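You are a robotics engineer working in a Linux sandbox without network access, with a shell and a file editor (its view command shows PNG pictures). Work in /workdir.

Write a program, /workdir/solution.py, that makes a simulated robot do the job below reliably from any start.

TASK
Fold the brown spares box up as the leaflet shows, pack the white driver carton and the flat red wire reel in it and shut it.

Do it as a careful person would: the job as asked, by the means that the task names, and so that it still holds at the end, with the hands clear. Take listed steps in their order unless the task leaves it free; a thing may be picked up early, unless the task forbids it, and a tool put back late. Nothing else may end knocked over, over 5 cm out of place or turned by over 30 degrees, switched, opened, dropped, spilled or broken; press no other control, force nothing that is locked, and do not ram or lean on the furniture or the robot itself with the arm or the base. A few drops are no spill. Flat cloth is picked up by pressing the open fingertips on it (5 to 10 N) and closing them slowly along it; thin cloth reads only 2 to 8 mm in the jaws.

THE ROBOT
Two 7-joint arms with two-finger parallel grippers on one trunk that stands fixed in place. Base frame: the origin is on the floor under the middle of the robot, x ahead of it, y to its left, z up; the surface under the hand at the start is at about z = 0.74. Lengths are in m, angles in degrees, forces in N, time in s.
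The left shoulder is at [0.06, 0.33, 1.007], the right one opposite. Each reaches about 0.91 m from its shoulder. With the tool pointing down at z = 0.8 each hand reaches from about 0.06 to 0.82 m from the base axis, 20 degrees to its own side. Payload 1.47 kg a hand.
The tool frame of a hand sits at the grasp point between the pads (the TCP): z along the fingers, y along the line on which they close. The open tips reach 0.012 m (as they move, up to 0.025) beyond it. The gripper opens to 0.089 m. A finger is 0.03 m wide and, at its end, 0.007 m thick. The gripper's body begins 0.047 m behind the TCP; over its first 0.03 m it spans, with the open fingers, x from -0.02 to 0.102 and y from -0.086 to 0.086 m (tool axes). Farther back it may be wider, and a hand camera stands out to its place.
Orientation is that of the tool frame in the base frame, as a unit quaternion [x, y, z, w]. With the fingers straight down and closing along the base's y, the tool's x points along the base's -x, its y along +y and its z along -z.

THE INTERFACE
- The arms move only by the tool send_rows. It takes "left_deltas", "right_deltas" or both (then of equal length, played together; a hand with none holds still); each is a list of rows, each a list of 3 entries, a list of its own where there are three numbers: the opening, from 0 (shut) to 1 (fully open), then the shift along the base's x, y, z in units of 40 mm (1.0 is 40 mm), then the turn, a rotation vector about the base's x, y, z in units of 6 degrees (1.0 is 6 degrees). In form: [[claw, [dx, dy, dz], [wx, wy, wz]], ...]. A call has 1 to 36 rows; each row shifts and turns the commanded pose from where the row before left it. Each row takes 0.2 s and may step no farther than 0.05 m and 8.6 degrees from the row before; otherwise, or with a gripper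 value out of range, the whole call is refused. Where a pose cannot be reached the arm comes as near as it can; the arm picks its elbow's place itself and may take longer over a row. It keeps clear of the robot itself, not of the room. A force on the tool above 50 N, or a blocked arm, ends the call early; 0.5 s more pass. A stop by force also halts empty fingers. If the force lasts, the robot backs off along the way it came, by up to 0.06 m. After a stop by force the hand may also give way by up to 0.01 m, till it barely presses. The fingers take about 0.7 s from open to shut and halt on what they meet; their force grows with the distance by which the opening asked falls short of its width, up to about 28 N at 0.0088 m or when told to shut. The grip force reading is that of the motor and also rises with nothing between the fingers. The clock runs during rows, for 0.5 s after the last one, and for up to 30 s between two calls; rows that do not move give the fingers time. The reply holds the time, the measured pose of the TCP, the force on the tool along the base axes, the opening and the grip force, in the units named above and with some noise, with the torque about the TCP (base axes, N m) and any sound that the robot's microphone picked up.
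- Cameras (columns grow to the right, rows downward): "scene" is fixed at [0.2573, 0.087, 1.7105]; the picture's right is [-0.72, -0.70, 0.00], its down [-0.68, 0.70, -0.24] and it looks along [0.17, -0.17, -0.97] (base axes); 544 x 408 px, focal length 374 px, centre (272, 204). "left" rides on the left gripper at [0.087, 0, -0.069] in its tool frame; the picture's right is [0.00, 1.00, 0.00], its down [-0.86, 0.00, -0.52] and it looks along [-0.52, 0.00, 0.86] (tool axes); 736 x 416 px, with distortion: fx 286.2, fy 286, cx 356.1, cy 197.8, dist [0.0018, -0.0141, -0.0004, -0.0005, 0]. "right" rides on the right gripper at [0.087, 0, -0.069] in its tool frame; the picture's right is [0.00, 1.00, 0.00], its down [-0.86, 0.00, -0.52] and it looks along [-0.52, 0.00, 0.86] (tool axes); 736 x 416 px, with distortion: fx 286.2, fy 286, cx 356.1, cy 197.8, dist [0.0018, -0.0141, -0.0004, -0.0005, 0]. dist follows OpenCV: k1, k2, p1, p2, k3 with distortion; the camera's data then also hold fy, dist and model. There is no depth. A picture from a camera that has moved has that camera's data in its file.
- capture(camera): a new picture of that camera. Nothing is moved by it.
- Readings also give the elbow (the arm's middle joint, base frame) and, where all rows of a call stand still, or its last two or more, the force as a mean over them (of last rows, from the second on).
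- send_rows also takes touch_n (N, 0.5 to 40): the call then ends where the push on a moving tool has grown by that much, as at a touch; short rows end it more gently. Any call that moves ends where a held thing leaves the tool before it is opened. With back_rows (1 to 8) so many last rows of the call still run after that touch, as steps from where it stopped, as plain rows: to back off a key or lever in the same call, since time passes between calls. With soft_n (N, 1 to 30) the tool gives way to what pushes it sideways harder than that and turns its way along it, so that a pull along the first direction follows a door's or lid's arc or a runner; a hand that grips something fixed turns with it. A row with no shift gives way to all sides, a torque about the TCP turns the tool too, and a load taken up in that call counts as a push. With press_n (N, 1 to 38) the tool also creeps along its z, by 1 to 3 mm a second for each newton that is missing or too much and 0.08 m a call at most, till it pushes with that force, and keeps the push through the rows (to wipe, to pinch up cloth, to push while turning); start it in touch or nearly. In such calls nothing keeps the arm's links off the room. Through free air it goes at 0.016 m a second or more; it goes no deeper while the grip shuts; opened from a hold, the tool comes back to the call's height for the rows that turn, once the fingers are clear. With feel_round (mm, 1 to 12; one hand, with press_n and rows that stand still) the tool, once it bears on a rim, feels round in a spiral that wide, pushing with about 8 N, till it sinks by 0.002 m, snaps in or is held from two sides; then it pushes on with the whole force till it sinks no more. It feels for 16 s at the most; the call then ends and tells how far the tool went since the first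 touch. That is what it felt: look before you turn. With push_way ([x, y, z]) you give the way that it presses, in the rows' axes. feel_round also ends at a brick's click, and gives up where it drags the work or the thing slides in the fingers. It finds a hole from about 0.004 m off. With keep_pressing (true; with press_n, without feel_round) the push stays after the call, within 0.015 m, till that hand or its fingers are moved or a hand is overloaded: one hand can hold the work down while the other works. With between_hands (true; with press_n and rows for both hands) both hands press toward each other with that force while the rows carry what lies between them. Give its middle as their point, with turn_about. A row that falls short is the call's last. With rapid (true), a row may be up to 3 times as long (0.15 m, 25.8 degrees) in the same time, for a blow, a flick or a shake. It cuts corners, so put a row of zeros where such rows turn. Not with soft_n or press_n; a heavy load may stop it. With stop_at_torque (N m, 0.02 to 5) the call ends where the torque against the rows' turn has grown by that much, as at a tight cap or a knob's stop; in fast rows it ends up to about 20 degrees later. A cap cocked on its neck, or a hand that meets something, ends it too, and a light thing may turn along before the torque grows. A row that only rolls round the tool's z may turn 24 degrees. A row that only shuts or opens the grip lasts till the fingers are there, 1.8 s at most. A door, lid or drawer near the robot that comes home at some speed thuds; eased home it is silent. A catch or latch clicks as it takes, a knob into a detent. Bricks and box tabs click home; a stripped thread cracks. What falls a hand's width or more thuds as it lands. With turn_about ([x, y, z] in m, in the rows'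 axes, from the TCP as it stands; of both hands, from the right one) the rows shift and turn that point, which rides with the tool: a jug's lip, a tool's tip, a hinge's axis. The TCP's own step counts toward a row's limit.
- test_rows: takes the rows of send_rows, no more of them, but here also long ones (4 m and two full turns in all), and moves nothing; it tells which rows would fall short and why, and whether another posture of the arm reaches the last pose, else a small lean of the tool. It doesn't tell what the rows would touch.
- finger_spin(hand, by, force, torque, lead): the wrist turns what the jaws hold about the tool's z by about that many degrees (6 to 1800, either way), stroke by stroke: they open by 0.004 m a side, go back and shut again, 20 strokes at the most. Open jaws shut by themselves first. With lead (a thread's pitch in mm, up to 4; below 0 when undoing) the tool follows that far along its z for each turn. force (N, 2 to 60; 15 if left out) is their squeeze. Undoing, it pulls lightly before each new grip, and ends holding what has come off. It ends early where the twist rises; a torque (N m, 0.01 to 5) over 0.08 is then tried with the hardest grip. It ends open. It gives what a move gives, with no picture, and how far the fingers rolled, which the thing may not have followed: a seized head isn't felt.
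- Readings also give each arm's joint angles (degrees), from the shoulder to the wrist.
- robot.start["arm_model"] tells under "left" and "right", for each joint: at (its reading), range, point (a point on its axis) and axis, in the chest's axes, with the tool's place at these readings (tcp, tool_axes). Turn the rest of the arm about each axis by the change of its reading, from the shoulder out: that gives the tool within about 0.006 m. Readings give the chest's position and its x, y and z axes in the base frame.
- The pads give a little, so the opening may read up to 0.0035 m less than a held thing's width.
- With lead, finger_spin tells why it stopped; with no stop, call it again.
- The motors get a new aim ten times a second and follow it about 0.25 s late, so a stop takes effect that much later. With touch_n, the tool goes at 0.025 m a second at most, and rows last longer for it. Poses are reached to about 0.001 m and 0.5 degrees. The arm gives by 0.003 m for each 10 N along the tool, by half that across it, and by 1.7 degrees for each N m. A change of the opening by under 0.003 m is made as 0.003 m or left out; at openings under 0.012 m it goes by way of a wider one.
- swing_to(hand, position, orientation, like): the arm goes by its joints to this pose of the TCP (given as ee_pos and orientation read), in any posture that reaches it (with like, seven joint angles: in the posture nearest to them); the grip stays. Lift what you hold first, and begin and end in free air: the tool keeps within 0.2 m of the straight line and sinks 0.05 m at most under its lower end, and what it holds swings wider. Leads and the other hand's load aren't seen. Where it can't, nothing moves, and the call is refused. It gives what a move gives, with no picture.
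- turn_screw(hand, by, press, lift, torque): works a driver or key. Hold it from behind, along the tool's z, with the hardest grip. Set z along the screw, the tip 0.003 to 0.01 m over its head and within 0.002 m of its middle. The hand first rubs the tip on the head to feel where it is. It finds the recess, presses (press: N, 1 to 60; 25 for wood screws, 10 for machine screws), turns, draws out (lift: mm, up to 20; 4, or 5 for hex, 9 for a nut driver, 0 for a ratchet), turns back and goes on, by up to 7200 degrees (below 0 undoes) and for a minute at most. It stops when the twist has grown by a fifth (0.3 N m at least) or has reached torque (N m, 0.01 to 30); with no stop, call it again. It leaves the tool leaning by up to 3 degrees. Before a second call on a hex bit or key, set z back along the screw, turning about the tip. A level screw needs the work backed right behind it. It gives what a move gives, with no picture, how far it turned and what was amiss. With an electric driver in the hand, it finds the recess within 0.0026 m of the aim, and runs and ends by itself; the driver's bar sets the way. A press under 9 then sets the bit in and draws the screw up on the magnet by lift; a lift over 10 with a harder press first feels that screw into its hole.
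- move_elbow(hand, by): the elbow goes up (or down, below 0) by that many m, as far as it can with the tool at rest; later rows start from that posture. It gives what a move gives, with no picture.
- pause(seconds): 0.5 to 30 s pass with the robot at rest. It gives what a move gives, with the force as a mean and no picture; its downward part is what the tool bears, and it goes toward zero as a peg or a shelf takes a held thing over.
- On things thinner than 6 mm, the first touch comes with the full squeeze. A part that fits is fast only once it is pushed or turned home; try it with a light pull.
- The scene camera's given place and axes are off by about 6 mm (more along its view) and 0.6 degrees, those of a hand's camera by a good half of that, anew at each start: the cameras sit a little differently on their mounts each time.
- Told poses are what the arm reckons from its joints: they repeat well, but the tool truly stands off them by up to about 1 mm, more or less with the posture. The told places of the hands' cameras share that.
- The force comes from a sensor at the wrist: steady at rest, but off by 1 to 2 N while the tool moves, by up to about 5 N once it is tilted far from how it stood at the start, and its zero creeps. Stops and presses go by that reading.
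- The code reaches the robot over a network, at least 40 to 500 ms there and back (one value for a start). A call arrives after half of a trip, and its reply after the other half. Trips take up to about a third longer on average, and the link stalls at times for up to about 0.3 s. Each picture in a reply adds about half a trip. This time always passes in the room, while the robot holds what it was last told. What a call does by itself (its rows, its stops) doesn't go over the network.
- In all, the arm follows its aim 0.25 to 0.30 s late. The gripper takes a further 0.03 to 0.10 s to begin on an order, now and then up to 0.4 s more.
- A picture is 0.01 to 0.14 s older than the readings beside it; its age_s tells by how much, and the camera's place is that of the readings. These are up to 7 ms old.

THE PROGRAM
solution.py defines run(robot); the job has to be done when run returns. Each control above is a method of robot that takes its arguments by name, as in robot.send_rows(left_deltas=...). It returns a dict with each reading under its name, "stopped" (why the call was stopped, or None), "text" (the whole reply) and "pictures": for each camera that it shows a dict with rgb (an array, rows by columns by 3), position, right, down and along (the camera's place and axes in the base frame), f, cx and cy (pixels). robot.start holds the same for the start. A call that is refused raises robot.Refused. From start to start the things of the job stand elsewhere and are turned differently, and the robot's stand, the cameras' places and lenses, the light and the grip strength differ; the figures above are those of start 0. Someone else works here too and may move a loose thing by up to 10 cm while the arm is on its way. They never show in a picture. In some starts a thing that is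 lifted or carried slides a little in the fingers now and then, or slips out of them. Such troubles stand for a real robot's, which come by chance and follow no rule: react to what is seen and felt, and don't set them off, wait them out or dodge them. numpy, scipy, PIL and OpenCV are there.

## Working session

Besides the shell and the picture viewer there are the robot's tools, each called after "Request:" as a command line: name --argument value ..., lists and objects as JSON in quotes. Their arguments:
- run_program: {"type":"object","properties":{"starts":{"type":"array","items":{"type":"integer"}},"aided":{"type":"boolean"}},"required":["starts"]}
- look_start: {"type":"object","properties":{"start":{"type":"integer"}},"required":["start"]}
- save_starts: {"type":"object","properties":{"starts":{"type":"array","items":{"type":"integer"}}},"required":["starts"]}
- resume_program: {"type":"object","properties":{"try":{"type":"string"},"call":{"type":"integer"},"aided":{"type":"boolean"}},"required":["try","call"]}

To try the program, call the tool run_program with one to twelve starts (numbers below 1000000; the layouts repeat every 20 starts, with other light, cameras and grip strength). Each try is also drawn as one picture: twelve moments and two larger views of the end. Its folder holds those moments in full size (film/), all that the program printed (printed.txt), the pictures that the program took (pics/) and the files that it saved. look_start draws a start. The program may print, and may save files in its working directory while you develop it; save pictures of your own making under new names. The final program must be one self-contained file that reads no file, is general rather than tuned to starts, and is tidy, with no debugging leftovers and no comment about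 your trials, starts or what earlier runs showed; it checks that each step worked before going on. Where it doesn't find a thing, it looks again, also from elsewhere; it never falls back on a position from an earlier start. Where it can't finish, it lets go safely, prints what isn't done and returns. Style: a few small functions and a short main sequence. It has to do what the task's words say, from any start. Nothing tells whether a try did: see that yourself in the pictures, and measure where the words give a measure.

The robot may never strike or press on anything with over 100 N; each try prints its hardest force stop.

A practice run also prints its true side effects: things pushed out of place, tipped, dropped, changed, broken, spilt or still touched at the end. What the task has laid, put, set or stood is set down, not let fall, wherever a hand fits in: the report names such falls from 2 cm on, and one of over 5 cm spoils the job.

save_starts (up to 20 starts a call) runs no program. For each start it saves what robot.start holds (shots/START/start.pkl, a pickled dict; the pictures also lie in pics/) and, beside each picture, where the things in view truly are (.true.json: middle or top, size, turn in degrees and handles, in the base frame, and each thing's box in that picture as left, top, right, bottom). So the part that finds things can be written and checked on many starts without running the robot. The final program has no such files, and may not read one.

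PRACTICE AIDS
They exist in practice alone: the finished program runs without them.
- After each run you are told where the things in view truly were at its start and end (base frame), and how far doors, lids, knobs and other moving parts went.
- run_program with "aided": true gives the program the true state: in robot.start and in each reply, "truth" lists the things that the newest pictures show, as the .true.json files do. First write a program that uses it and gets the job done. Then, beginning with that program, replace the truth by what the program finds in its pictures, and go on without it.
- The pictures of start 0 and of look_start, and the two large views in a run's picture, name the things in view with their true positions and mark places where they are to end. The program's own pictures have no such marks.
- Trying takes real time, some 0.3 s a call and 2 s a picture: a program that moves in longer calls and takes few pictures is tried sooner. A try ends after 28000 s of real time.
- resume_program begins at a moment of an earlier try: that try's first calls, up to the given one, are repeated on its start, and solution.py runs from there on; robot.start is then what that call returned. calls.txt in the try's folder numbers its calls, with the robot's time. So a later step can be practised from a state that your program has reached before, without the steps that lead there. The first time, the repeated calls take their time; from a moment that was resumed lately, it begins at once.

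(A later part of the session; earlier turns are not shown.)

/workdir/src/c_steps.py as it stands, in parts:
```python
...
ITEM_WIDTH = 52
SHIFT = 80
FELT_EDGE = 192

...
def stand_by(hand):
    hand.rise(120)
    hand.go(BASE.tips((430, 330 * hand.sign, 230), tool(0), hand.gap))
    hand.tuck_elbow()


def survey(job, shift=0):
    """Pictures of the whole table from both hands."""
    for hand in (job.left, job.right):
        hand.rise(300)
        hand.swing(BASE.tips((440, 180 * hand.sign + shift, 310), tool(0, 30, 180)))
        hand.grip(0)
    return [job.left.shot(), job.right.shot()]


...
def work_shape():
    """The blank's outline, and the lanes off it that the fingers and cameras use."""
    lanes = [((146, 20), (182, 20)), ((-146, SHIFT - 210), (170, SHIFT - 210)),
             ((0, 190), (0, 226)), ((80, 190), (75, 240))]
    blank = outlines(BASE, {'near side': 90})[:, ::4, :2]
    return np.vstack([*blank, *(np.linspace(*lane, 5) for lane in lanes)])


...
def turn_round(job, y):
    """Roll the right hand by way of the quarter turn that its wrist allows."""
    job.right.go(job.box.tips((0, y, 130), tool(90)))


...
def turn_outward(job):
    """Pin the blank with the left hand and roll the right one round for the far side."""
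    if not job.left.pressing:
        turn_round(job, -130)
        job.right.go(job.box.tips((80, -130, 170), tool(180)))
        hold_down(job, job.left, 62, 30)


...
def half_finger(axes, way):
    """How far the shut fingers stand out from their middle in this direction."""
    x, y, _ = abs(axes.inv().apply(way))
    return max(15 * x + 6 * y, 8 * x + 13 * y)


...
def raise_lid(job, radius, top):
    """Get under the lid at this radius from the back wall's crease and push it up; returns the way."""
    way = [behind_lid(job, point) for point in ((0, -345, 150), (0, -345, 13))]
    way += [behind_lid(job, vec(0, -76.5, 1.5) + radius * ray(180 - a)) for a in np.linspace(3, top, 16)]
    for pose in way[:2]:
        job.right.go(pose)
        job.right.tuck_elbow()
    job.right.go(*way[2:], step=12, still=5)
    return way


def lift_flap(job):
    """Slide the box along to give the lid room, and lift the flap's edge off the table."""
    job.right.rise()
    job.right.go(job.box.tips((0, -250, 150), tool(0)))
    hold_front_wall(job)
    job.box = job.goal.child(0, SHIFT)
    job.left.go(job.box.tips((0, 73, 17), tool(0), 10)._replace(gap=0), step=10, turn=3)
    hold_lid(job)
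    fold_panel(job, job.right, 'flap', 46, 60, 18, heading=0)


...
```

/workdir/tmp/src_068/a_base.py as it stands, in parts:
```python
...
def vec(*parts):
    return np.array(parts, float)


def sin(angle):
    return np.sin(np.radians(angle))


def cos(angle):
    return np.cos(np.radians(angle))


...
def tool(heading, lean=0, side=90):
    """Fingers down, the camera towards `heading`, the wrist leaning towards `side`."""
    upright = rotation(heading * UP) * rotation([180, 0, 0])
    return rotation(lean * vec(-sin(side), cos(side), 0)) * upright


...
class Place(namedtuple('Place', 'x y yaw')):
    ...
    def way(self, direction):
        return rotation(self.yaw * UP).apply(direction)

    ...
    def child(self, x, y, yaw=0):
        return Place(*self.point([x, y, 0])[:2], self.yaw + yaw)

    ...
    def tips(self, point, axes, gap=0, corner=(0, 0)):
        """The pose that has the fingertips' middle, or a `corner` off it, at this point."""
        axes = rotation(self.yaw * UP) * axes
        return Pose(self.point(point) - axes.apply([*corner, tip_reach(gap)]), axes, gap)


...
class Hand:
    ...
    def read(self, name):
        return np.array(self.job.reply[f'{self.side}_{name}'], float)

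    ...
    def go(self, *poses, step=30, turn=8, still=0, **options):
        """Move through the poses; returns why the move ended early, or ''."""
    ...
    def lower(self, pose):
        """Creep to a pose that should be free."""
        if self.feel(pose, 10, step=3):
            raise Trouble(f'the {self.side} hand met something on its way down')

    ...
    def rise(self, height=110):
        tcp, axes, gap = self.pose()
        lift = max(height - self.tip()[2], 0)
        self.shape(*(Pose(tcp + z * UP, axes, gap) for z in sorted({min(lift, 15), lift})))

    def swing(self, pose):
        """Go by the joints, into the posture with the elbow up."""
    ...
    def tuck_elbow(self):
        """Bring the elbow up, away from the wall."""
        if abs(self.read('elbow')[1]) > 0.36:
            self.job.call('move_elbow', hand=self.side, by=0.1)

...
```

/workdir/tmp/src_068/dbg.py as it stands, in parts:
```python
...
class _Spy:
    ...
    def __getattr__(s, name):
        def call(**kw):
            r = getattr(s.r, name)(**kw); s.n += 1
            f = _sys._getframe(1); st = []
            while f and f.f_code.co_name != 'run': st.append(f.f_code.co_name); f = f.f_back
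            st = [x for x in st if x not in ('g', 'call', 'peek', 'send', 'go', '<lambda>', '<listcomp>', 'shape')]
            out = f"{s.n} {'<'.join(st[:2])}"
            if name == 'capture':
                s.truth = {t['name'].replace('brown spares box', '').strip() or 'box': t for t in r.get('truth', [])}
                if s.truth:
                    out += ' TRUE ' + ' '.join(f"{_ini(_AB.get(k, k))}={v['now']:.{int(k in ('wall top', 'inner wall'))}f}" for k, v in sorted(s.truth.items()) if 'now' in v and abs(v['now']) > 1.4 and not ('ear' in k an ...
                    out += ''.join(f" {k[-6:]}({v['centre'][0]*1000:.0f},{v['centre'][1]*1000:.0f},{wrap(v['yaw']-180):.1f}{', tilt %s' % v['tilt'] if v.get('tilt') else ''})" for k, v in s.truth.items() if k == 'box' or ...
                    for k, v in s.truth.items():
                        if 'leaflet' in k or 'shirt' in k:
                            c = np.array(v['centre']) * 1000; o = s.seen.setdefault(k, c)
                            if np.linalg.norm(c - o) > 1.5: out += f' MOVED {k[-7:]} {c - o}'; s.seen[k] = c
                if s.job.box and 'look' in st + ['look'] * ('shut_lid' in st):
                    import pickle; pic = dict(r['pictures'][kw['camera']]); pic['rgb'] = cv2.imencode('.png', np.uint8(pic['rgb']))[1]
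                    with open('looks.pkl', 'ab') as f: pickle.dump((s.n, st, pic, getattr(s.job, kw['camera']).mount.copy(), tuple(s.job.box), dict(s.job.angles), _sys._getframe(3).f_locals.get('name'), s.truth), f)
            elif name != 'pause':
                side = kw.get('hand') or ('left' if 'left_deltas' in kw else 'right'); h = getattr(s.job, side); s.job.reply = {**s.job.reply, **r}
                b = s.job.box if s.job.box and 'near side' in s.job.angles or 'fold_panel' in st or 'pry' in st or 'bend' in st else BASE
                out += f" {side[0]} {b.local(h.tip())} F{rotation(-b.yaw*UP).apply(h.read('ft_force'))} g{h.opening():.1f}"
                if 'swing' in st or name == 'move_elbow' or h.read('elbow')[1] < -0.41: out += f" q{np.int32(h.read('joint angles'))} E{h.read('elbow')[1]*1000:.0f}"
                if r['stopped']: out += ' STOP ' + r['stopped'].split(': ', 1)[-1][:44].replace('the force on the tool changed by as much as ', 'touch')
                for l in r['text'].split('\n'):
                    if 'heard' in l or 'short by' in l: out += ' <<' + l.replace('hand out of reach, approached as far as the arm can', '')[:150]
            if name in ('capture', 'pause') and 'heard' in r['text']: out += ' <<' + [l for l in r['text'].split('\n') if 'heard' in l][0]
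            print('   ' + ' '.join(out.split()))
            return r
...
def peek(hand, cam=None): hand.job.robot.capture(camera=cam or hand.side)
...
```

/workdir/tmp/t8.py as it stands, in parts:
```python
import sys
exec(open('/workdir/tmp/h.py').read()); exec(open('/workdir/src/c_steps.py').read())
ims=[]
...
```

```bash
cd /workdir && grep -c 'fold_ear.*limit' runs/*/printed.txt | grep -v ':0'; grep -h 'limit at' runs/05[5-9]*/printed.txt runs/0[67]*/printed.txt | cut -c1-150;  for r in 417 711; do ./lg 070_start$r . 900 | sed -n '/#STEP 5/,/#STEP 6/p' | grep -v -E 'survey|let_go' | cut -c1-190 ; done
```

```text
runs/063_start11/printed.txt:1
runs/070_start417/printed.txt:1
runs/070_start711/printed.txt:1
   163 bend<fold_panel r [162.9 20.7 0.6] F[-0.8 0.2 0.7] g0.0 STOP the force on the tool passed its limit at 50
   127 push<pry r [-157.3 19.5 0.1] F[-0.4 -0.2 -0.5] g0.0 STOP the force on the tool passed its limit at 50
   167 push<pry r [-156.9 17.6 0.1] F[-0.4 0.1 -0.2] g0.0 STOP the force on the tool passed its limit at 50
   128 push<pry r [-157.5 19.7 0.2] F[ 0.7 -0.5 0.3] g0.0 STOP the force on the tool passed its limit at 50
   167 push<pry r [-158.4 20. 0.1] F[0.6 0. 0.1] g0.0 STOP the force on the tool passed its limit at 50
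   219 fold_ear<fold_back_ears r [-51.9 -84.4 14.3] F[ 0.1 -0.6 0.2] g0.0 STOP the force on the tool passed its limit at 50
   115 push<hold_down l [ 476. -113.1 5.2] F[-0.8 -0.4 1.8] g0.0 STOP the force on the tool passed its limit at 50
   396 pry<fold_panel r [-148.7 -209.8 0.3] F[-0.2 -0.2 0.3] g0.0 STOP the force on the tool passed its limit at 50
   205 fold_ear<fold_back_ears r [-51.9 -82.7 15.6] F[ 0.7 -0.1 1.9] g0.0 STOP the force on the tool passed its limit at 50
   217 fold_ear<fold_back_ears r [-52. -84.6 14.5] F[ 1. -1.3 1.4] g0.0 STOP the force on the tool passed its limit at 50
#STEP 5 fold_back_ears 193
194 fold_ear<fold_back_ears r [ 131.9 -111.8 70.2] F[ 0.2 -0.5 0.8] g0.0
195 feel<lower r [ 131.1 -111.2 12.5] F[0.2 0.1 0.1] g0.0
196 fold_ear<fold_back_ears r [ 64.6 -42.1 14.4] F[-0.6 -0.5 0.1] g0.0
197 fold_ear<fold_back_ears r [ 65.8 -104.5 104. ] F[ 0. -0.1 -0.2] g0.0
198 rise<look r [ 66.7 -104.8 119.1] F[0.2 0.1 0.1] g0.0
199 rise<look r [ 65.1 -104.6 170.6] F[-0. 0.1 -0.3] g0.0
200 shot<look r [ 65.1 -104.3 170.4] F[-0. 0.1 -0.2] g0.0
201 shot<look TRUE fs=76 ns=82 box(435,2,-1.0)
* fit_box (437.0,1.6,-1.0) 740 ns=82 fs=76
* fit_angle far back ear 78.0
* fit_box (436.5,1.5,-1.0) 737 fbe=78 ns=82 fs=75
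202 turn_round<fold_back_ears r [ 0.2 -139.8 128.4] F[ 0.5 0.3 -0.3] g0.0
203 fold_ear<fold_back_ears r [-130.6 -111.3 70.5] F[ 0.5 -0.5 -0.1] g0.0
204 feel<lower r [-130.4 -111.6 14.3] F[ 0.3 0.3 -0.1] g0.0
205 fold_ear<fold_back_ears r [-51.9 -82.7 15.6] F[ 0.7 -0.1 1.9] g0.0 STOP the force on the tool passed its limit at 50
Trying again: the right arm ran into something.
* fit_box (436.4,4.9,-1.3) 1159 
* fit_box (436.4,4.9,-1.2) 1166 
* fit_box (436.4,4.9,-1.2) 1162 
#STEP 5 fold_back_ears 223
224 turn_round<turn_outward r [ 0.3 -129.3 130.5] F[ 0.3 -0.2 0.1] g0.0
225 turn_outward<fold_back_ears r [ 79.2 -130.6 169.6] F[ 0.2 -0.4 0.2] g0.0
226 rise<hold_down l [ -0.2 175.2 309.6] F[0.1 0. 0.5] g0.0
227 hold_down<turn_outward l [ 0.3 62.5 70.1] F[0.1 0.5 0.7] g0.0
228 feel<lower l [ 0.4 62.6 16.8] F[-0. 0.4 0.8] g0.0
229 feel<hold_down l [ 0.9 61.9 6.4] F[-0. 0.3 1.2] g0.0 STOP touch
230 hold_down<turn_outward l [ 1.9 63. 3.1] F[-9.3 7.1 32.5] g1.9
231 push<hold_down l [ 2.1 62.8 3. ] F[-9.9 7.1 34.8] g2.4
232 fold_ear<fold_back_ears r [ 131.7 -111. 69.8] F[ 0.8 -0.5 0.2] g0.0
233 feel<lower r [ 131.4 -111. 14.6] F[ 0.6 -0.1 0.3] g0.0
234 fold_ear<fold_back_ears r [ 65.2 -42. 14.5] F[-0.6 -0.6 0.4] g0.0
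235 fold_ear<fold_back_ears r [ 65.5 -105.1 103.5] F[ 0.5 -0.3 -0.2] g0.0
236 rise<look r [ 66.2 -104.4 118.6] F[ 0.2 -0.3 0.2] g0.0
237 rise<look r [ 65.3 -105.2 169.9] F[ 0.3 -0.2 0. ] g0.0
238 shot<look r [ 65.1 -105.1 170.2] F[ 0.3 -0.3 0. ] g0.0
239 shot<look TRUE fs=77 nbe=57 ns=78 box(439,2,-1.0)
* fit_box (440.5,1.6,-1.6) 750 ns=82 fs=76
* fit_angle far back ear 78.0
* fit_box (440.5,1.7,-1.6) 754 fbe=78 ns=82 fs=76
240 turn_round<fold_back_ears r [ -0.1 -140.3 130.3] F[ 0.3 -0.2 -0.3] g0.0
241 fold_ear<fold_back_ears r [-131.1 -111.4 69.1] F[0.4 0. 0. ] g0.0
242 feel<lower r [-131.3 -111. 14.3] F[ 0.3 -0.2 0. ] g0.0
243 fold_ear<fold_back_ears r [-64.2 -42.2 14.1] F[ 1. -0.6 0.2] g0.0
244 fold_ear<fold_back_ears r [ -66.2 -103.5 103.5] F[ 0.4 -0.1 0. ] g0.0
245 rise<look r [ -65.6 -103.4 118.7] F[ 0.5 -0.2 0.2] g0.0
246 rise<look r [ -66.9 -104.4 171. ] F[0.6 0. 0.2] g0.0
247 shot<look r [ -66.8 -104.3 170.7] F[0.7 0. 0.2] g0.0
248 shot<look TRUE fs=77 ns=75 box(440,1,-1.0)
* fit_box (442.3,0.7,-1.8) 725 ns=74 fs=76
* fit_angle near back ear 79.5
* fit_box (442.4,0.8,-1.8) 733 nbe=78 ns=74 fs=76
#STEP 6 fold_front_ears 248
#STEP 5 fold_back_ears 205
206 fold_ear<fold_back_ears r [ 132.3 -111. 70.8] F[ 0.1 -0.3 -0.4] g0.0
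207 feel<lower r [ 131.6 -111.4 13.3] F[ 0.3 -0.7 -0.3] g0.0
208 fold_ear<fold_back_ears r [ 63.7 -42.4 14. ] F[-0.3 -1. -0.5] g0.0
209 fold_ear<fold_back_ears r [ 66.4 -104.7 103.8] F[ 0.2 -0.4 -0.8] g0.0
210 rise<look r [ 66.5 -104.2 118.5] F[ 0. -0.4 -0.5] g0.0
211 rise<look r [ 66.3 -104.6 171. ] F[-0.2 -0.5 -0.7] g0.0
212 shot<look r [ 66.2 -104.6 170.8] F[-0.1 -0.5 -0.9] g0.0
213 shot<look TRUE fs=75 ns=83 box(399,17,-1.0)
* fit_box (399.9,16.7,-1.1) 686 ns=84 fs=77
* fit_angle far back ear 84.0
* fit_box (399.9,16.7,-1.1) 688 ns=84 fs=77 fbe=84
214 turn_round<fold_back_ears r [ 0. -139.2 129.8] F[ 0. -0.7 -0.8] g0.0
215 fold_ear<fold_back_ears r [-131.8 -110.6 70.8] F[ 0.3 -0.7 -0.3] g0.0
216 feel<lower r [-131.1 -110.6 14. ] F[ 0.2 -0.4 -0.5] g0.0
217 fold_ear<fold_back_ears r [-52. -84.6 14.5] F[ 1. -1.3 1.4] g0.0 STOP the force on the tool passed its limit at 50
Trying again: the right arm ran into something.
* fit_box (400.6,18.7,-1.7) 1124 
* fit_box (400.6,18.7,-1.7) 1128 
* fit_box (400.5,18.7,-1.7) 1129 
#STEP 5 fold_back_ears 235
236 turn_round<turn_outward r [ 0.6 -129.8 130.2] F[-0.5 -0.4 -0.2] g0.0
237 turn_outward<fold_back_ears r [ 79. -130.8 169.8] F[-0.2 -0.9 -0.8] g0.0
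238 rise<hold_down l [ 34.7 162.1 309.9] F[-0. 0.4 -0.9] g0.0
239 hold_down<turn_outward l [ 0.4 62.1 69.6] F[-0.2 0.1 -0.5] g0.0
240 feel<lower l [ 0.4 62. 16.6] F[-0.5 0.3 0. ] g0.0
241 feel<hold_down l [ 1. 61.7 5.9] F[0.1 0. 1. ] g0.0 STOP touch
242 hold_down<turn_outward l [ 1.7 62.8 2.3] F[-11.2 7. 36. ] g2.8
243 push<hold_down l [ 1.9 62.6 2.3] F[-10.2 6.4 33.4] g2.8
244 fold_ear<fold_back_ears r [ 132.2 -110.7 70.7] F[ 0.3 -1.2 -0.1] g0.0
245 feel<lower r [ 131.6 -111.1 13.5] F[ 0. -1. -0.3] g0.0
246 fold_ear<fold_back_ears r [ 65.3 -41.9 13.5] F[-0.2 -0.9 -0.2] g0.0
247 fold_ear<fold_back_ears r [ 65.8 -105. 104.1] F[ 0.3 -0.9 -0.4] g0.0
248 rise<look r [ 66.1 -104.2 119.4] F[-0.1 -0.7 -0.2] g0.0
249 rise<look r [ 65.4 -105.5 169.6] F[ 0.1 -0.7 -0.3] g0.0
250 shot<look r [ 65.6 -105.5 169.4] F[-0.1 -0.6 -0.3] g0.0
251 shot<look TRUE fs=76 nbe=55 ns=80 box(402,17,-2.0)
* fit_box (401.2,16.7,-1.5) 711 ns=84 fs=74
* fit_angle far back ear 78.0
* fit_box (401.2,16.7,-1.5) 715 ns=84 fs=74 fbe=78
252 turn_round<fold_back_ears r [ -0.1 -139.7 130. ] F[ 0.1 -0.6 -0.2] g0.0
253 fold_ear<fold_back_ears r [-132. -110.6 70.6] F[-0.3 -1. -0.1] g0.0
254 feel<lower r [-131.7 -110.7 13.1] F[ 0. -0.7 -0.3] g0.0
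255 fold_ear<fold_back_ears r [-64.8 -42.4 14.8] F[ 0.5 -1. -0.6] g0.0
256 fold_ear<fold_back_ears r [ -66.1 -104.3 103.4] F[-0.2 -0.9 -0.4] g0.0
257 rise<look r [ -65.8 -104.3 118. ] F[ 0.3 -0.9 -0.7] g0.0
258 rise<look r [ -66.3 -104.5 169.6] F[ 0.3 -0.1 -0.7] g0.0
259 shot<look r [ -65.9 -104.6 170.6] F[-0.2 -0.7 -0.7] g0.0
260 shot<look TRUE fs=76 ns=75 box(403,16,-2.0)
* fit_box (404.5,17.2,-1.6) 723 ns=74 fs=74
* fit_angle near back ear 84.0
* fit_box (404.5,17.1,-1.7) 727 ns=74 fs=74 nbe=84
#STEP 6 fold_front_ears 260
```

```bash
cd /workdir && python3 - <<'E'
p='src/c_steps.py'; s=open(p).read()
def rep(a,b):
    global s
    assert s.count(a)==1,a
    s=s.replace(a,b)
rep("SHIFT = 80\n","PACKING_Y = 115\n")
rep("((-146, SHIFT - 210), (170, SHIFT - 210))","((-146, -115), (170, -115))")
rep("job.box = job.goal.child(0, SHIFT)","job.box = job.goal._replace(y=PACKING_Y)")
rep("""((0, -345, 150), (0, -345, 13))]""","""((0, -335, 150), (0, -335, 13))]""")
rep("""    for pose in way[:2]:
        job.right.go(pose)
        job.right.tuck_elbow()
    job.right.go(*way[2:], step=12, still=5)""","""    for poses in (way[:1], way[1:2], way[2:]):
        job.right.tuck_elbow()
        job.right.go(*poses, step=30 if len(poses) == 1 else 12, still=5 * (len(poses) > 1))""") if 0 else None
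rep("""    for pose in way[:2]:
        job.right.go(pose)
        job.right.tuck_elbow()
""","""    job.right.tuck_elbow()
    for pose in way[:2]:
        job.right.go(pose)
        job.right.tuck_elbow()
""")
rep("""        hand.rise(300)
        hand.swing(""","""        hand.tuck_elbow()
        hand.rise(300)
        hand.swing(""")
open(p,'w').write(s)
p='src/dbg.py'; s=open(p).read()
rep("""h.read('elbow')[1] < -0.41: out += f" q{np.int32(h.read('joint angles'))} E{h.read('elbow')[1]*1000:.0f}\"""","""h.read('elbow')[1] < -0.39: out += f" q{np.int32(h.read('joint angles'))} E{h.read('elbow')[1]*1000:.0f}\"""")
open(p,'w').write(s)
E
./bd 070_start711 5 5; for r in runs/06[38]* runs/070*; do echo $r $(grep -m1 -E 'rise<survey r' $r/printed.txt | grep -o 'q\[.*'); done
```

```text
070_start711 call 205
runs/063_start11 q[ 82 -29 -48 119 -21 81 -138] E-446
runs/063_start2 q[ 78 -34 -44 121 -23 85 -139] E-472
runs/063_start4 q[ 93 -27 -81 113 -28 73 -157] E-456
runs/063_start6 q[ 79 -34 -46 122 -24 83 -138] E-469
runs/063_start8 q[ 79 -32 -47 124 -23 80 -138] E-462
runs/068_start10
runs/068_start12
runs/068_start13 q[ 53 -35 -29 124 -16 86 -150] E-451
runs/068_start5 q[ 77 -36 -43 120 -24 88 -139] E-479
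runs/068_start9 q[ 66 -31 -47 123 -23 80 -153] E-459
runs/070_start214 q[ 79 -32 -46 120 -23 84 -138] E-462
runs/070_start315
runs/070_start417 q[ 66 -36 -51 124 -27 81 -154] E-480
runs/070_start518
runs/070_start607 q[ 81 -28 -47 120 -21 80 -139] E-444
runs/070_start711 q[ 75 -21 -57 121 -18 71 -153] E-419
```

Request:
resume_program --try "070_start711" --call 205 --aided true

```text
start 711: the program ran to its end; ended at 470 s after 23 calls; force stops 0; side effects: none; picture: runs/071_start711/film.png
truly, at the start (base frame, m): brown spares box middle [0.402, -0.114, 0.741], turned 155.0 degrees; white driver carton middle [0.301, 0.177, 0.748], turned -15.0 degrees; brown spares box inside top [0.401, -0.116, 0.743], turned 155.0 degrees; flat red wire reel middle [0.415, 0.142, 0.748], turned -90.0 degrees; brown spares box left back ear middle [0.466, -0.258, 0.741], turned to 0.0 degrees (shut 90.0, open 0.0); box leaflet middle [0.669, -0.181, 0.873], turned -96.0 degrees; brown spares box left side middle [0.51, -0.165, 0.741], turned to -0.0 degrees (shut 90.0, open 0.0); brown spares box left lid wing middle [0.411, -0.347, 0.741], turned to 0.0 degrees (shut 90.0, open 0.0); brown spares box back wall middle [0.357, -0.208, 0.741], turned to -0.0 degrees (shut 90.0, open 0.0); brown spares box lid middle [0.315, -0.298, 0.741], turned to 0.0 degrees (shut 90.0, open 0.0); brown spares box left front ear middle [0.553, -0.072, 0.741], turned to -0.0 degrees (shut 90.0, open 0.0); brown spares box front wall middle [0.446, -0.02, 0.741], turned to -0.0 degrees (shut 90.0, open 0.0); brown spares box lid flap middle [0.275, -0.383, 0.741], turned to 0.0 degrees (shut 90.0, open 0.0); brown spares box right back ear middle [0.25,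 -0.156, 0.741], turned to 0.0 degrees (shut 90.0, open 0.0); brown spares box right lid wing middle [0.216, -0.255, 0.741], turned to 0.0 degrees (shut 90.0, open 0.0); brown spares box wall top middle [0.46, 0.008, 0.741], turned to -0.0 degrees (shut 90.0, open 0.0)
truly, at the end (base frame, m): brown spares box middle [0.398, 0.017, 0.742], turned 179.0 degrees; white driver carton middle [0.33, 0.324, 0.748], turned 0.0 degrees; brown spares box inside top [0.398, 0.016, 0.743], turned 179.0 degrees; flat red wire reel middle [0.329, 0.441, 0.748], turned -95.0 degrees; brown spares box right back ear middle [0.327, -0.056, 0.776], turned to 86.4 degrees (shut 90.0, open 0.0); brown spares box left front ear middle [0.499, 0.118, 0.768], turned to -0.8 degrees (shut 90.0, open 0.0); brown spares box right front ear middle [0.301, 0.122, 0.768], turned to -0.8 degrees (shut 90.0, open 0.0); brown spares box front wall middle [0.4, 0.122, 0.742], turned to 0.1 degrees (shut 90.0, open 0.0); brown spares box right side middle [0.3, 0.019, 0.768], turned to 75.4 degrees (shut 90.0, open 0.0); brown spares box wall top middle [0.401, 0.153, 0.742], turned to -0.0 degrees (shut 90.0, open 0.0); brown spares box left side middle [0.497, 0.016, 0.768], turned to 75.6 degrees (shut 90.0, open 0.0); brown spares box back wall middle [0.397, -0.087, 0.742], turned to -0.0 degrees (shut 90.0, open 0.0); brown spares box left back ear middle [0.467, -0.059, 0.775], turned to 85.8 degrees (shut 90.0, open 0.0); brown spares box inner wall middle [0.401, 0.183, 0.742], turned to -0.0 degrees (shut 90.0, open 0.0); brown spares box right lid wing middle [0.287, -0.187, 0.742], turned to 0.0 degrees (shut 90.0, open 0.0); brown spares box lid middle [0.395, -0.186, 0.742], turned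 to 0.0 degrees (shut 90.0, open 0.0)
truly, parts that move: brown spares box left back ear turns from 90 (shut) to 0 (open) degrees: 0 at the start, -13.8 to 160.8 on the way, 85.8 at the end; brown spares box left side turns from 90 (shut) to 0 (open) degrees: -0 at the start, -0 to 141.4 on the way, 75.6 at the end; brown spares box left lid wing turns from 90 (shut) to 0 (open) degrees: 0 at the start, 0 to 0.1 on the way, 0.1 at the end; brown spares box back wall turns from 90 (shut) to 0 (open) degrees: -0 at the start, -0 to -0 on the way, -0 at the end; brown spares box lid turns from 90 (shut) to 0 (open) degrees: 0 at the start, 0 to 0 on the way, 0 at the end; brown spares box left front ear turns from 90 (shut) to 0 (open) degrees: -0 at the start, -13.9 to 1 on the way, -0.8 at the end; brown spares box front wall turns from 90 (shut) to 0 (open) degrees: -0 at the start, -0 to 0.1 on the way, 0.1 at the end; brown spares box lid flap turns from 90 (shut) to 0 (open) degrees: 0 at the start, 0 to 0 on the way, 0 at the end
```

```bash
cd /workdir && cat ex; ./ex 070_start711 5 <<'E'
turn_outward(job)
turn_round(job, -140)
s, t = -1, -1
axes = tool(0, 6 * s, 0)
for climb_ in (0, 12):
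    def at(a, shift=(0, 0, 0)):
        along, face = vec(-s * sin(a), t * cos(a), 0), vec(-s * cos(a), -t * sin(a), 0)
        behind = 38 * along - (1.5 + half_finger(axes, face)) * face
        return job.box.tips(vec(93 * s, 73 * t, 14 + climb_ * (a - 50) / 162) + behind + shift, axes)
    R.go(at(0, (22 * s, 0, 100)), at(0, (22 * s, 0, 56)))
    R.lower(at(0, (22 * s, 0, 0)))
    R.go(*map(at, np.linspace(0, 50, 6)), step=12); peek(R)
    for a in (62, 74, 86, 98, 110):
        R.go(at(a), step=12); peek(R)
    R.go(*map(at, range(100, 0, -20)), at(0, (22 * s, 0, 0)), at(0, (22 * s, 0, 100)), step=20)
    break
E
```

```text
#!/usr/bin/env python3
"""ex RUN step call  < code   (body of exp(job), with L, R, peek)"""
import sys,glob,json,py_compile,textwrap
a=sys.argv[1:]; src=''.join(open(f'/workdir/src/{f}.py').read() for f in ('a_base','b_see','c_steps'))
d=(glob.glob(f'/workdir/runs/{a[0]}') or sorted(glob.glob(f'/workdir/runs/{a[0]}*')))[-1]
l=[l for l in open(d+'/printed.txt') if l.startswith(f'#STEP {a[1]} ')][0].split(' ',4)
cfg={'first':0,'call':int(a[2]) if len(a)>2 else int(l[3]),'state':json.loads(l[4])}
if len(a)>2: cfg['state']['gaps']=None
print(d.split('/')[-1],'call',cfg['call'])
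src+='\ndef exp(job):\n    L, R = job.left, job.right\n'+textwrap.indent(sys.stdin.read(),'    ')+'\nSTEPS = [exp]\ndef let_go(job): pass\ndef attempt(job, step): step(job)\n'
src+=f'\n_CFG = {cfg!r}\n'+open('/workdir/src/dbg.py').read()
open('/workdir/solution.py','w').write(src); py_compile.compile('/workdir/solution.py',doraise=True)
070_start711 call 205
```

Request:
resume_program --try "070_start711" --call 205 --aided true

```text
start 711: the program ran to its end; ended at 443 s after 16 calls; force stops 0; side effects: spares box is still touched; picture: runs/072_start711/film.png
truly, at the start (base frame, m): brown spares box middle [0.402, -0.114, 0.741], turned 155.0 degrees; white driver carton middle [0.301, 0.177, 0.748], turned -15.0 degrees; brown spares box inside top [0.401, -0.116, 0.743], turned 155.0 degrees; flat red wire reel middle [0.415, 0.142, 0.748], turned -90.0 degrees; brown spares box left back ear middle [0.466, -0.258, 0.741], turned to 0.0 degrees (shut 90.0, open 0.0); box leaflet middle [0.669, -0.181, 0.873], turned -96.0 degrees; brown spares box left side middle [0.51, -0.165, 0.741], turned to -0.0 degrees (shut 90.0, open 0.0); brown spares box left lid wing middle [0.411, -0.347, 0.741], turned to 0.0 degrees (shut 90.0, open 0.0); brown spares box back wall middle [0.357, -0.208, 0.741], turned to -0.0 degrees (shut 90.0, open 0.0); brown spares box lid middle [0.315, -0.298, 0.741], turned to 0.0 degrees (shut 90.0, open 0.0); brown spares box left front ear middle [0.553, -0.072, 0.741], turned to -0.0 degrees (shut 90.0, open 0.0); brown spares box front wall middle [0.446, -0.02, 0.741], turned to -0.0 degrees (shut 90.0, open 0.0); brown spares box lid flap middle [0.275, -0.383, 0.741], turned to 0.0 degrees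 (shut 90.0, open 0.0); brown spares box right back ear middle [0.25, -0.156, 0.741], turned to 0.0 degrees (shut 90.0, open 0.0); brown spares box right lid wing middle [0.216, -0.255, 0.741], turned to 0.0 degrees (shut 90.0, open 0.0); brown spares box wall top middle [0.46, 0.008, 0.741], turned to -0.0 degrees (shut 90.0, open 0.0)
truly, at the end (base frame, m): brown spares box middle [0.399, 0.017, 0.741], turned 179.0 degrees; white driver carton middle [0.33, 0.324, 0.748], turned 0.0 degrees; brown spares box inside top [0.399, 0.015, 0.743], turned 179.0 degrees; flat red wire reel middle [0.329, 0.441, 0.748], turned -95.0 degrees; brown spares box front wall middle [0.401, 0.121, 0.742], turned to 0.1 degrees (shut 90.0, open 0.0); brown spares box wall top middle [0.401, 0.152, 0.742], turned to -0.0 degrees (shut 90.0, open 0.0); brown spares box inner wall middle [0.402, 0.182, 0.742], turned to -0.0 degrees (shut 90.0, open 0.0); brown spares box left front ear middle [0.495, 0.118, 0.769], turned to -0.8 degrees (shut 90.0, open 0.0); brown spares box right front ear middle [0.306, 0.121, 0.769], turned to -0.8 degrees (shut 90.0, open 0.0); brown spares box left side middle [0.493, 0.015, 0.769], turned to 84.3 degrees (shut 90.0, open 0.0); brown spares box right side middle [0.304, 0.018, 0.769], turned to 83.5 degrees (shut 90.0, open 0.0); brown spares box right back ear middle [0.329, -0.067, 0.772], turned to 66.0 degrees (shut 90.0, open 0.0); brown spares box right lid wing middle [0.287, -0.188, 0.742], turned to 0.0 degrees (shut 90.0, open 0.0); brown spares box back wall middle [0.397, -0.088, 0.741], turned to 0.0 degrees (shut 90.0, open 0.0); brown spares box left back ear middle [0.492, -0.088, 0.769], turned to -0.8 degrees (shut 90.0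, open 0.0); brown spares box lid middle [0.395, -0.187, 0.742], turned to -0.0 degrees (shut 90.0, open 0.0)
truly, parts that move: brown spares box left back ear turns from 90 (shut) to 0 (open) degrees: 0 at the start, -0.9 to 0 on the way, -0.8 at the end; brown spares box left side turns from 90 (shut) to 0 (open) degrees: -0 at the start, -0 to 84.3 on the way, 84.3 at the end; brown spares box left lid wing turns from 90 (shut) to 0 (open) degrees: 0 at the start, 0 to 0.1 on the way, 0.1 at the end; brown spares box back wall turns from 90 (shut) to 0 (open) degrees: -0 at the start, -0 to -0 on the way, 0 at the end; brown spares box lid turns from 90 (shut) to 0 (open) degrees: 0 at the start, 0 to 0 on the way, -0 at the end; brown spares box left front ear turns from 90 (shut) to 0 (open) degrees: -0 at the start, -0.9 to -0 on the way, -0.8 at the end; brown spares box front wall turns from 90 (shut) to 0 (open) degrees: -0 at the start, -0 to 0.1 on the way, 0.1 at the end; brown spares box lid flap turns from 90 (shut) to 0 (open) degrees: 0 at the start, 0 to 0 on the way, 0 at the end
```

```bash
cd /workdir && ./lp l
```

```text
== runs/072_start711
#STEP 0 exp 205
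206 turn_round r [ 0.8 -140.6 130.8] F[ 0.1 -0.6 -0.2] g0.0
207 exp r [-132.3 -111.1 70. ] F[ 0.1 -0.3 -0.2] g0.0
208 feel r [-130.3 -110.7 15.9] F[ 0. -0.7 -0.2] g0.0
209 exp r [ -74.5 -110.5 13.7] F[-0.9 -1. -0.4] g0.0 | fs=84 nbe=48 ns=88 box(398,17,-1.0)
211 exp r [ -67.6 -105.5 13.7] F[-1.2 -1.2 -0.7] g0.0 | fs=84 nbe=61 ns=89 box(399,17,-1.0)
213 exp r [-60.3 -98.3 14.4] F[-0.3 -1.3 0. ] g0.0 | fs=84 nbe=74 ns=89 box(399,17,-1.0)
215 exp r [-55.9 -91.5 14.2] F[ 0.4 -1.6 0.6] g0.0 | fs=84 ns=90 box(399,17,-1.0)
217 exp r [-54.6 -83.5 13.3] F[-0.4 -2.5 0.1] g0.0 | fs=84 nbe=110 ns=92 box(399,17,-1.0)
219 exp r [-52.3 -74.7 14.2] F[ 0.3 -2.1 0.3] g0.0 | fs=84 nbe=126 ns=92 box(399,17,-1.0)
221 exp r [-132.2 -109.8 114.2] F[ 0.4 -0.4 -0.2] g0.0
The box is folded, packed and shut.
```

```bash
cd /workdir && ./ex 070_start711 5 <<'E'
turn_outward(job)
turn_round(job, -140)
s, t = -1, -1
axes = tool(0, 6 * s, 0)
def at(a, shift=(0, 0, 0)):
    along, face = vec(-s * sin(a), t * cos(a), 0), vec(-s * cos(a), -t * sin(a), 0)
    behind = 38 * along - (1.5 + half_finger(axes, face)) * face
    return job.box.tips(vec(93 * s, 73 * t, np.interp(a, (40, 105, 162), (9, 19, 14))) + behind + shift, axes)
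R.go(at(0, (22 * s, 0, 100)), at(0, (22 * s, 0, 56)))
R.lower(at(0, (22 * s, 0, 0)))
R.go(*map(at, np.linspace(0, 50, 6)), step=12); peek(R)
for a in (62, 74, 86, 98, 110):
    R.go(at(a), step=12); peek(R)
R.go(*map(at, np.linspace(120, 162, 5)), step=12, still=3); peek(R)
R.go(*map(at, range(142, 60, -20)), at(65, (0, 0, 90)), step=20); peek(R)
E
```

```text
070_start711 call 205
```

Request:
resume_program --try "070_start711" --call 205 --aided true

```text
start 711: the program ran to its end; ended at 448 s after 19 calls; force stops 0; side effects: spares box is still touched; picture: runs/073_start711/film.png
truly, at the start (base frame, m): brown spares box middle [0.402, -0.114, 0.741], turned 155.0 degrees; white driver carton middle [0.301, 0.177, 0.748], turned -15.0 degrees; brown spares box inside top [0.401, -0.116, 0.743], turned 155.0 degrees; flat red wire reel middle [0.415, 0.142, 0.748], turned -90.0 degrees; brown spares box left back ear middle [0.466, -0.258, 0.741], turned to 0.0 degrees (shut 90.0, open 0.0); box leaflet middle [0.669, -0.181, 0.873], turned -96.0 degrees; brown spares box left side middle [0.51, -0.165, 0.741], turned to -0.0 degrees (shut 90.0, open 0.0); brown spares box left lid wing middle [0.411, -0.347, 0.741], turned to 0.0 degrees (shut 90.0, open 0.0); brown spares box back wall middle [0.357, -0.208, 0.741], turned to -0.0 degrees (shut 90.0, open 0.0); brown spares box lid middle [0.315, -0.298, 0.741], turned to 0.0 degrees (shut 90.0, open 0.0); brown spares box left front ear middle [0.553, -0.072, 0.741], turned to -0.0 degrees (shut 90.0, open 0.0); brown spares box front wall middle [0.446, -0.02, 0.741], turned to -0.0 degrees (shut 90.0, open 0.0); brown spares box lid flap middle [0.275, -0.383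, 0.741], turned to 0.0 degrees (shut 90.0, open 0.0); brown spares box right back ear middle [0.25, -0.156, 0.741], turned to 0.0 degrees (shut 90.0, open 0.0); brown spares box right lid wing middle [0.216, -0.255, 0.741], turned to 0.0 degrees (shut 90.0, open 0.0); brown spares box wall top middle [0.46, 0.008, 0.741], turned to -0.0 degrees (shut 90.0, open 0.0)
truly, at the end (base frame, m): brown spares box middle [0.4, 0.017, 0.741], turned 179.0 degrees; white driver carton middle [0.33, 0.324, 0.748], turned 0.0 degrees; brown spares box inside top [0.4, 0.015, 0.743], turned 179.0 degrees; flat red wire reel middle [0.329, 0.441, 0.748], turned -95.0 degrees; brown spares box front wall middle [0.401, 0.121, 0.742], turned to 0.8 degrees (shut 90.0, open 0.0); brown spares box wall top middle [0.402, 0.152, 0.742], turned to -0.0 degrees (shut 90.0, open 0.0); brown spares box inner wall middle [0.402, 0.183, 0.743], turned to -0.0 degrees (shut 90.0, open 0.0); brown spares box right back ear middle [0.329, -0.056, 0.776], turned to 89.2 degrees (shut 90.0, open 0.0); brown spares box left front ear middle [0.496, 0.118, 0.769], turned to -0.8 degrees (shut 90.0, open 0.0); brown spares box right front ear middle [0.302, 0.121, 0.768], turned to -0.8 degrees (shut 90.0, open 0.0); brown spares box left side middle [0.494, 0.016, 0.769], turned to 84.3 degrees (shut 90.0, open 0.0); brown spares box right side middle [0.302, 0.018, 0.768], turned to 75.2 degrees (shut 90.0, open 0.0); brown spares box back wall middle [0.399, -0.087, 0.741], turned to -0.0 degrees (shut 90.0, open 0.0); brown spares box right lid wing middle [0.29, -0.188, 0.742], turned to 0.1 degrees (shut 90.0, open 0.0); brown spares box lid middle [0.398, -0.186, 0.742], turned to -0.0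 degrees (shut 90.0, open 0.0); brown spares box left back ear middle [0.494, -0.087, 0.769], turned to -0.8 degrees (shut 90.0, open 0.0)
truly, parts that move: brown spares box left back ear turns from 90 (shut) to 0 (open) degrees: 0 at the start, -0.9 to 0 on the way, -0.8 at the end; brown spares box left side turns from 90 (shut) to 0 (open) degrees: -0 at the start, -0 to 84.3 on the way, 84.3 at the end; brown spares box left lid wing turns from 90 (shut) to 0 (open) degrees: 0 at the start, 0 to 0.1 on the way, 0.1 at the end; brown spares box back wall turns from 90 (shut) to 0 (open) degrees: -0 at the start, -1.8 to -0 on the way, -0 at the end; brown spares box lid turns from 90 (shut) to 0 (open) degrees: 0 at the start, 0 to 1.3 on the way, -0 at the end; brown spares box left front ear turns from 90 (shut) to 0 (open) degrees: -0 at the start, -0.9 to -0 on the way, -0.8 at the end; brown spares box front wall turns from 90 (shut) to 0 (open) degrees: -0 at the start, -0 to 0.8 on the way, 0.8 at the end; brown spares box lid flap turns from 90 (shut) to 0 (open) degrees: 0 at the start, 0 to 0 on the way, 0 at the end
```

```bash
cd /workdir && ./lp l
```

```text
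== runs/073_start711
#STEP 0 exp 205
206 turn_round r [ 0.8 -140.6 130.8] F[ 0.1 -0.6 -0.2] g0.0
207 exp r [-132.3 -110.5 65.5] F[ 0. -0.6 -0.4] g0.0
208 feel r [-131.6 -110.7 8.6] F[ 0. -0.4 -0.6] g0.0
209 exp r [ -75.4 -110. 10.9] F[ 0.3 -1.7 1.9] g0.0 | fs=84 nbe=47 ns=93 box(399,17,-1.0)
211 exp r [ -73.4 -109.3 11.8] F[-8.4 -9.2 7.1] g0.0 | bw=-2 fs=84 nbe=48 ns=94 box(399,17,-1.0)
213 exp r [-61.2 -98.7 14.5] F[-0.5 -1.3 -0.9] g0.0 | fs=84 nbe=73 ns=90 box(400,17,-1.0)
215 exp r [-56.7 -90.6 16.1] F[ 0.3 -1.9 -0.3] g0.0 | fs=84 ns=89 box(400,17,-1.0)
217 exp r [-53.4 -82.6 17.2] F[ 0. -1.9 0.7] g0.0 | fs=84 nbe=101 ns=87 box(400,17,-1.0)
219 exp r [-52.3 -75.5 17.2] F[ 0.3 -2. -0.6] g0.0 | fs=84 nbe=114 ns=87 box(400,17,-1.0)
221 exp r [-64.5 -42. 13.5] F[ 0.7 -0.4 -0.4] g0.0 | fs=84 nbe=164 ns=79 box(400,17,-1.0)
223 exp r [ -66.4 -104.1 102.6] F[ 0.1 -0.7 -0.5] g0.0 | fs=84 ns=75 box(400,17,-1.0)
The box is folded, packed and shut.
```

```bash
cd /workdir && ./ex 070_start711 5 <<'E'
turn_outward(job)
turn_round(job, -140)
s, t = -1, -1
axes = tool(0, 6 * s, 0)
def at(a, shift=(0, 0, 0)):
    along, face = vec(-s * sin(a), t * cos(a), 0), vec(-s * cos(a), -t * sin(a), 0)
    behind = 38 * along - (1.5 + half_finger(axes, face)) * face
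    return job.box.tips(vec(93 * s, 73 * t, np.interp(a, (0, 105, 162), (16, 24, 14))) + behind + shift, axes)
R.go(at(0, (22 * s, 0, 100)), at(0, (22 * s, 0, 56)))
R.lower(at(0, (22 * s, 0, 0)))
R.go(*map(at, np.linspace(0, 38, 4)), step=12); peek(R)
for a in (50, 62, 74, 86, 98, 110):
    R.go(at(a), step=12); peek(R)
R.go(*map(at, np.linspace(120, 162, 5)), step=12, still=3); peek(R)
R.go(*map(at, range(142, 60, -20)), at(65, (0, 0, 90)), step=20); peek(R)
E
```

```text
070_start711 call 205
```

Request:
resume_program --try "070_start711" --call 205 --aided true

```text
start 711: the program ran to its end; ended at 448 s after 21 calls; force stops 0; side effects: spares box is still touched; picture: runs/074_start711/film.png
truly, at the start (base frame, m): brown spares box middle [0.402, -0.114, 0.741], turned 155.0 degrees; white driver carton middle [0.301, 0.177, 0.748], turned -15.0 degrees; brown spares box inside top [0.401, -0.116, 0.743], turned 155.0 degrees; flat red wire reel middle [0.415, 0.142, 0.748], turned -90.0 degrees; brown spares box left back ear middle [0.466, -0.258, 0.741], turned to 0.0 degrees (shut 90.0, open 0.0); box leaflet middle [0.669, -0.181, 0.873], turned -96.0 degrees; brown spares box left side middle [0.51, -0.165, 0.741], turned to -0.0 degrees (shut 90.0, open 0.0); brown spares box left lid wing middle [0.411, -0.347, 0.741], turned to 0.0 degrees (shut 90.0, open 0.0); brown spares box back wall middle [0.357, -0.208, 0.741], turned to -0.0 degrees (shut 90.0, open 0.0); brown spares box lid middle [0.315, -0.298, 0.741], turned to 0.0 degrees (shut 90.0, open 0.0); brown spares box left front ear middle [0.553, -0.072, 0.741], turned to -0.0 degrees (shut 90.0, open 0.0); brown spares box front wall middle [0.446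, -0.02, 0.741], turned to -0.0 degrees (shut 90.0, open 0.0); brown spares box lid flap middle [0.275, -0.383, 0.741], turned to 0.0 degrees (shut 90.0, open 0.0); brown spares box right back ear middle [0.25, -0.156, 0.741], turned to 0.0 degrees (shut 90.0, open 0.0); brown spares box right lid wing middle [0.216, -0.255, 0.741], turned to 0.0 degrees (shut 90.0, open 0.0); brown spares box wall top middle [0.46, 0.008, 0.741], turned to -0.0 degrees (shut 90.0, open 0.0)
truly, at the end (base frame, m): brown spares box middle [0.399, 0.017, 0.741], turned 179.0 degrees; white driver carton middle [0.33, 0.324, 0.748], turned 0.0 degrees; brown spares box inside top [0.399, 0.015, 0.743], turned 179.0 degrees; flat red wire reel middle [0.329, 0.441, 0.748], turned -95.0 degrees; brown spares box front wall middle [0.401, 0.121, 0.742], turned to 0.1 degrees (shut 90.0, open 0.0); brown spares box wall top middle [0.401, 0.152, 0.742], turned to -0.0 degrees (shut 90.0, open 0.0); brown spares box inner wall middle [0.402, 0.182, 0.742], turned to -0.0 degrees (shut 90.0, open 0.0); brown spares box left front ear middle [0.495, 0.117, 0.769], turned to -0.8 degrees (shut 90.0, open 0.0); brown spares box right back ear middle [0.328, -0.056, 0.776], turned to 87.9 degrees (shut 90.0, open 0.0); brown spares box right front ear middle [0.302, 0.121, 0.768], turned to -0.8 degrees (shut 90.0, open 0.0); brown spares box left side middle [0.493, 0.015, 0.769], turned to 84.3 degrees (shut 90.0, open 0.0); brown spares box right side middle [0.3, 0.018, 0.768], turned to 75.4 degrees (shut 90.0, open 0.0); brown spares box back wall middle [0.397, -0.088, 0.741], turned to -0.0 degrees (shut 90.0, open 0.0); brown spares box right lid wing middle [0.287, -0.188, 0.742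], turned to 0.0 degrees (shut 90.0, open 0.0); brown spares box lid middle [0.395, -0.187, 0.742], turned to -0.0 degrees (shut 90.0, open 0.0); brown spares box left back ear middle [0.492, -0.088, 0.769], turned to -0.8 degrees (shut 90.0, open 0.0)
truly, parts that move: brown spares box left back ear turns from 90 (shut) to 0 (open) degrees: 0 at the start, -0.9 to 0 on the way, -0.8 at the end; brown spares box left side turns from 90 (shut) to 0 (open) degrees: -0 at the start, -0 to 84.3 on the way, 84.3 at the end; brown spares box left lid wing turns from 90 (shut) to 0 (open) degrees: 0 at the start, 0 to 0.1 on the way, 0.1 at the end; brown spares box back wall turns from 90 (shut) to 0 (open) degrees: -0 at the start, -0 to -0 on the way, -0 at the end; brown spares box lid turns from 90 (shut) to 0 (open) degrees: 0 at the start, 0 to 0 on the way, -0 at the end; brown spares box left front ear turns from 90 (shut) to 0 (open) degrees: -0 at the start, -0.9 to -0 on the way, -0.8 at the end; brown spares box front wall turns from 90 (shut) to 0 (open) degrees: -0 at the start, -0 to 0.1 on the way, 0.1 at the end; brown spares box lid flap turns from 90 (shut) to 0 (open) degrees: 0 at the start, 0 to 0 on the way, 0 at the end
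```

```bash
cd /workdir && ./lp l
```

```text
== runs/074_start711
#STEP 0 exp 205
206 turn_round r [ 0.2 -138.9 130.6] F[ 0.3 -0.2 -0.8] g0.0
207 exp r [-131. -111.9 73.3] F[ 0. -0.8 -0.3] g0.0
208 feel r [-130.9 -111.9 14.9] F[ 0. -0.5 -0.3] g0.0
209 exp r [ -83.9 -112.7 18.7] F[-0.4 -1.6 -0.7] g0.0 | fs=84 nbe=37 ns=87 box(399,17,-1.0)
211 exp r [ -73.9 -110.4 20.2] F[-1. -0.9 -0.4] g0.0 | fs=84 nbe=49 ns=87 box(399,17,-1.0)
213 exp r [ -67.2 -105.7 20.6] F[-0.5 -1.3 -0.2] g0.0 | fs=84 nbe=61 ns=88 box(399,17,-1.0)
215 exp r [-61. -99.3 21.9] F[-0.8 -1.2 -0.3] g0.0 | fs=84 nbe=73 ns=88 box(399,17,-1.0)
217 exp r [-56.2 -90.3 22.3] F[-0.1 -1.5 -0.5] g0.0 | fs=84 ns=87 box(399,17,-1.0)
219 exp r [-53.7 -83.4 23.8] F[-0.1 -1.5 -1. ] g0.0 | fs=84 nbe=100 ns=87 box(399,17,-1.0)
221 exp r [-51.4 -74.9 23.1] F[-0.3 -1.4 -0.2] g0.0 | fs=84 nbe=112 ns=87 box(399,17,-1.0)
223 exp r [-64.3 -42.2 14. ] F[ 0.8 -0.4 -0.1] g0.0 | fs=84 nbe=163 ns=80 box(399,17,-1.0)
225 exp r [ -66.2 -104.3 110.7] F[ 0. -0.7 -0.5] g0.0 | fs=84 ns=75 box(399,17,-1.0)
The box is folded, packed and shut.
```

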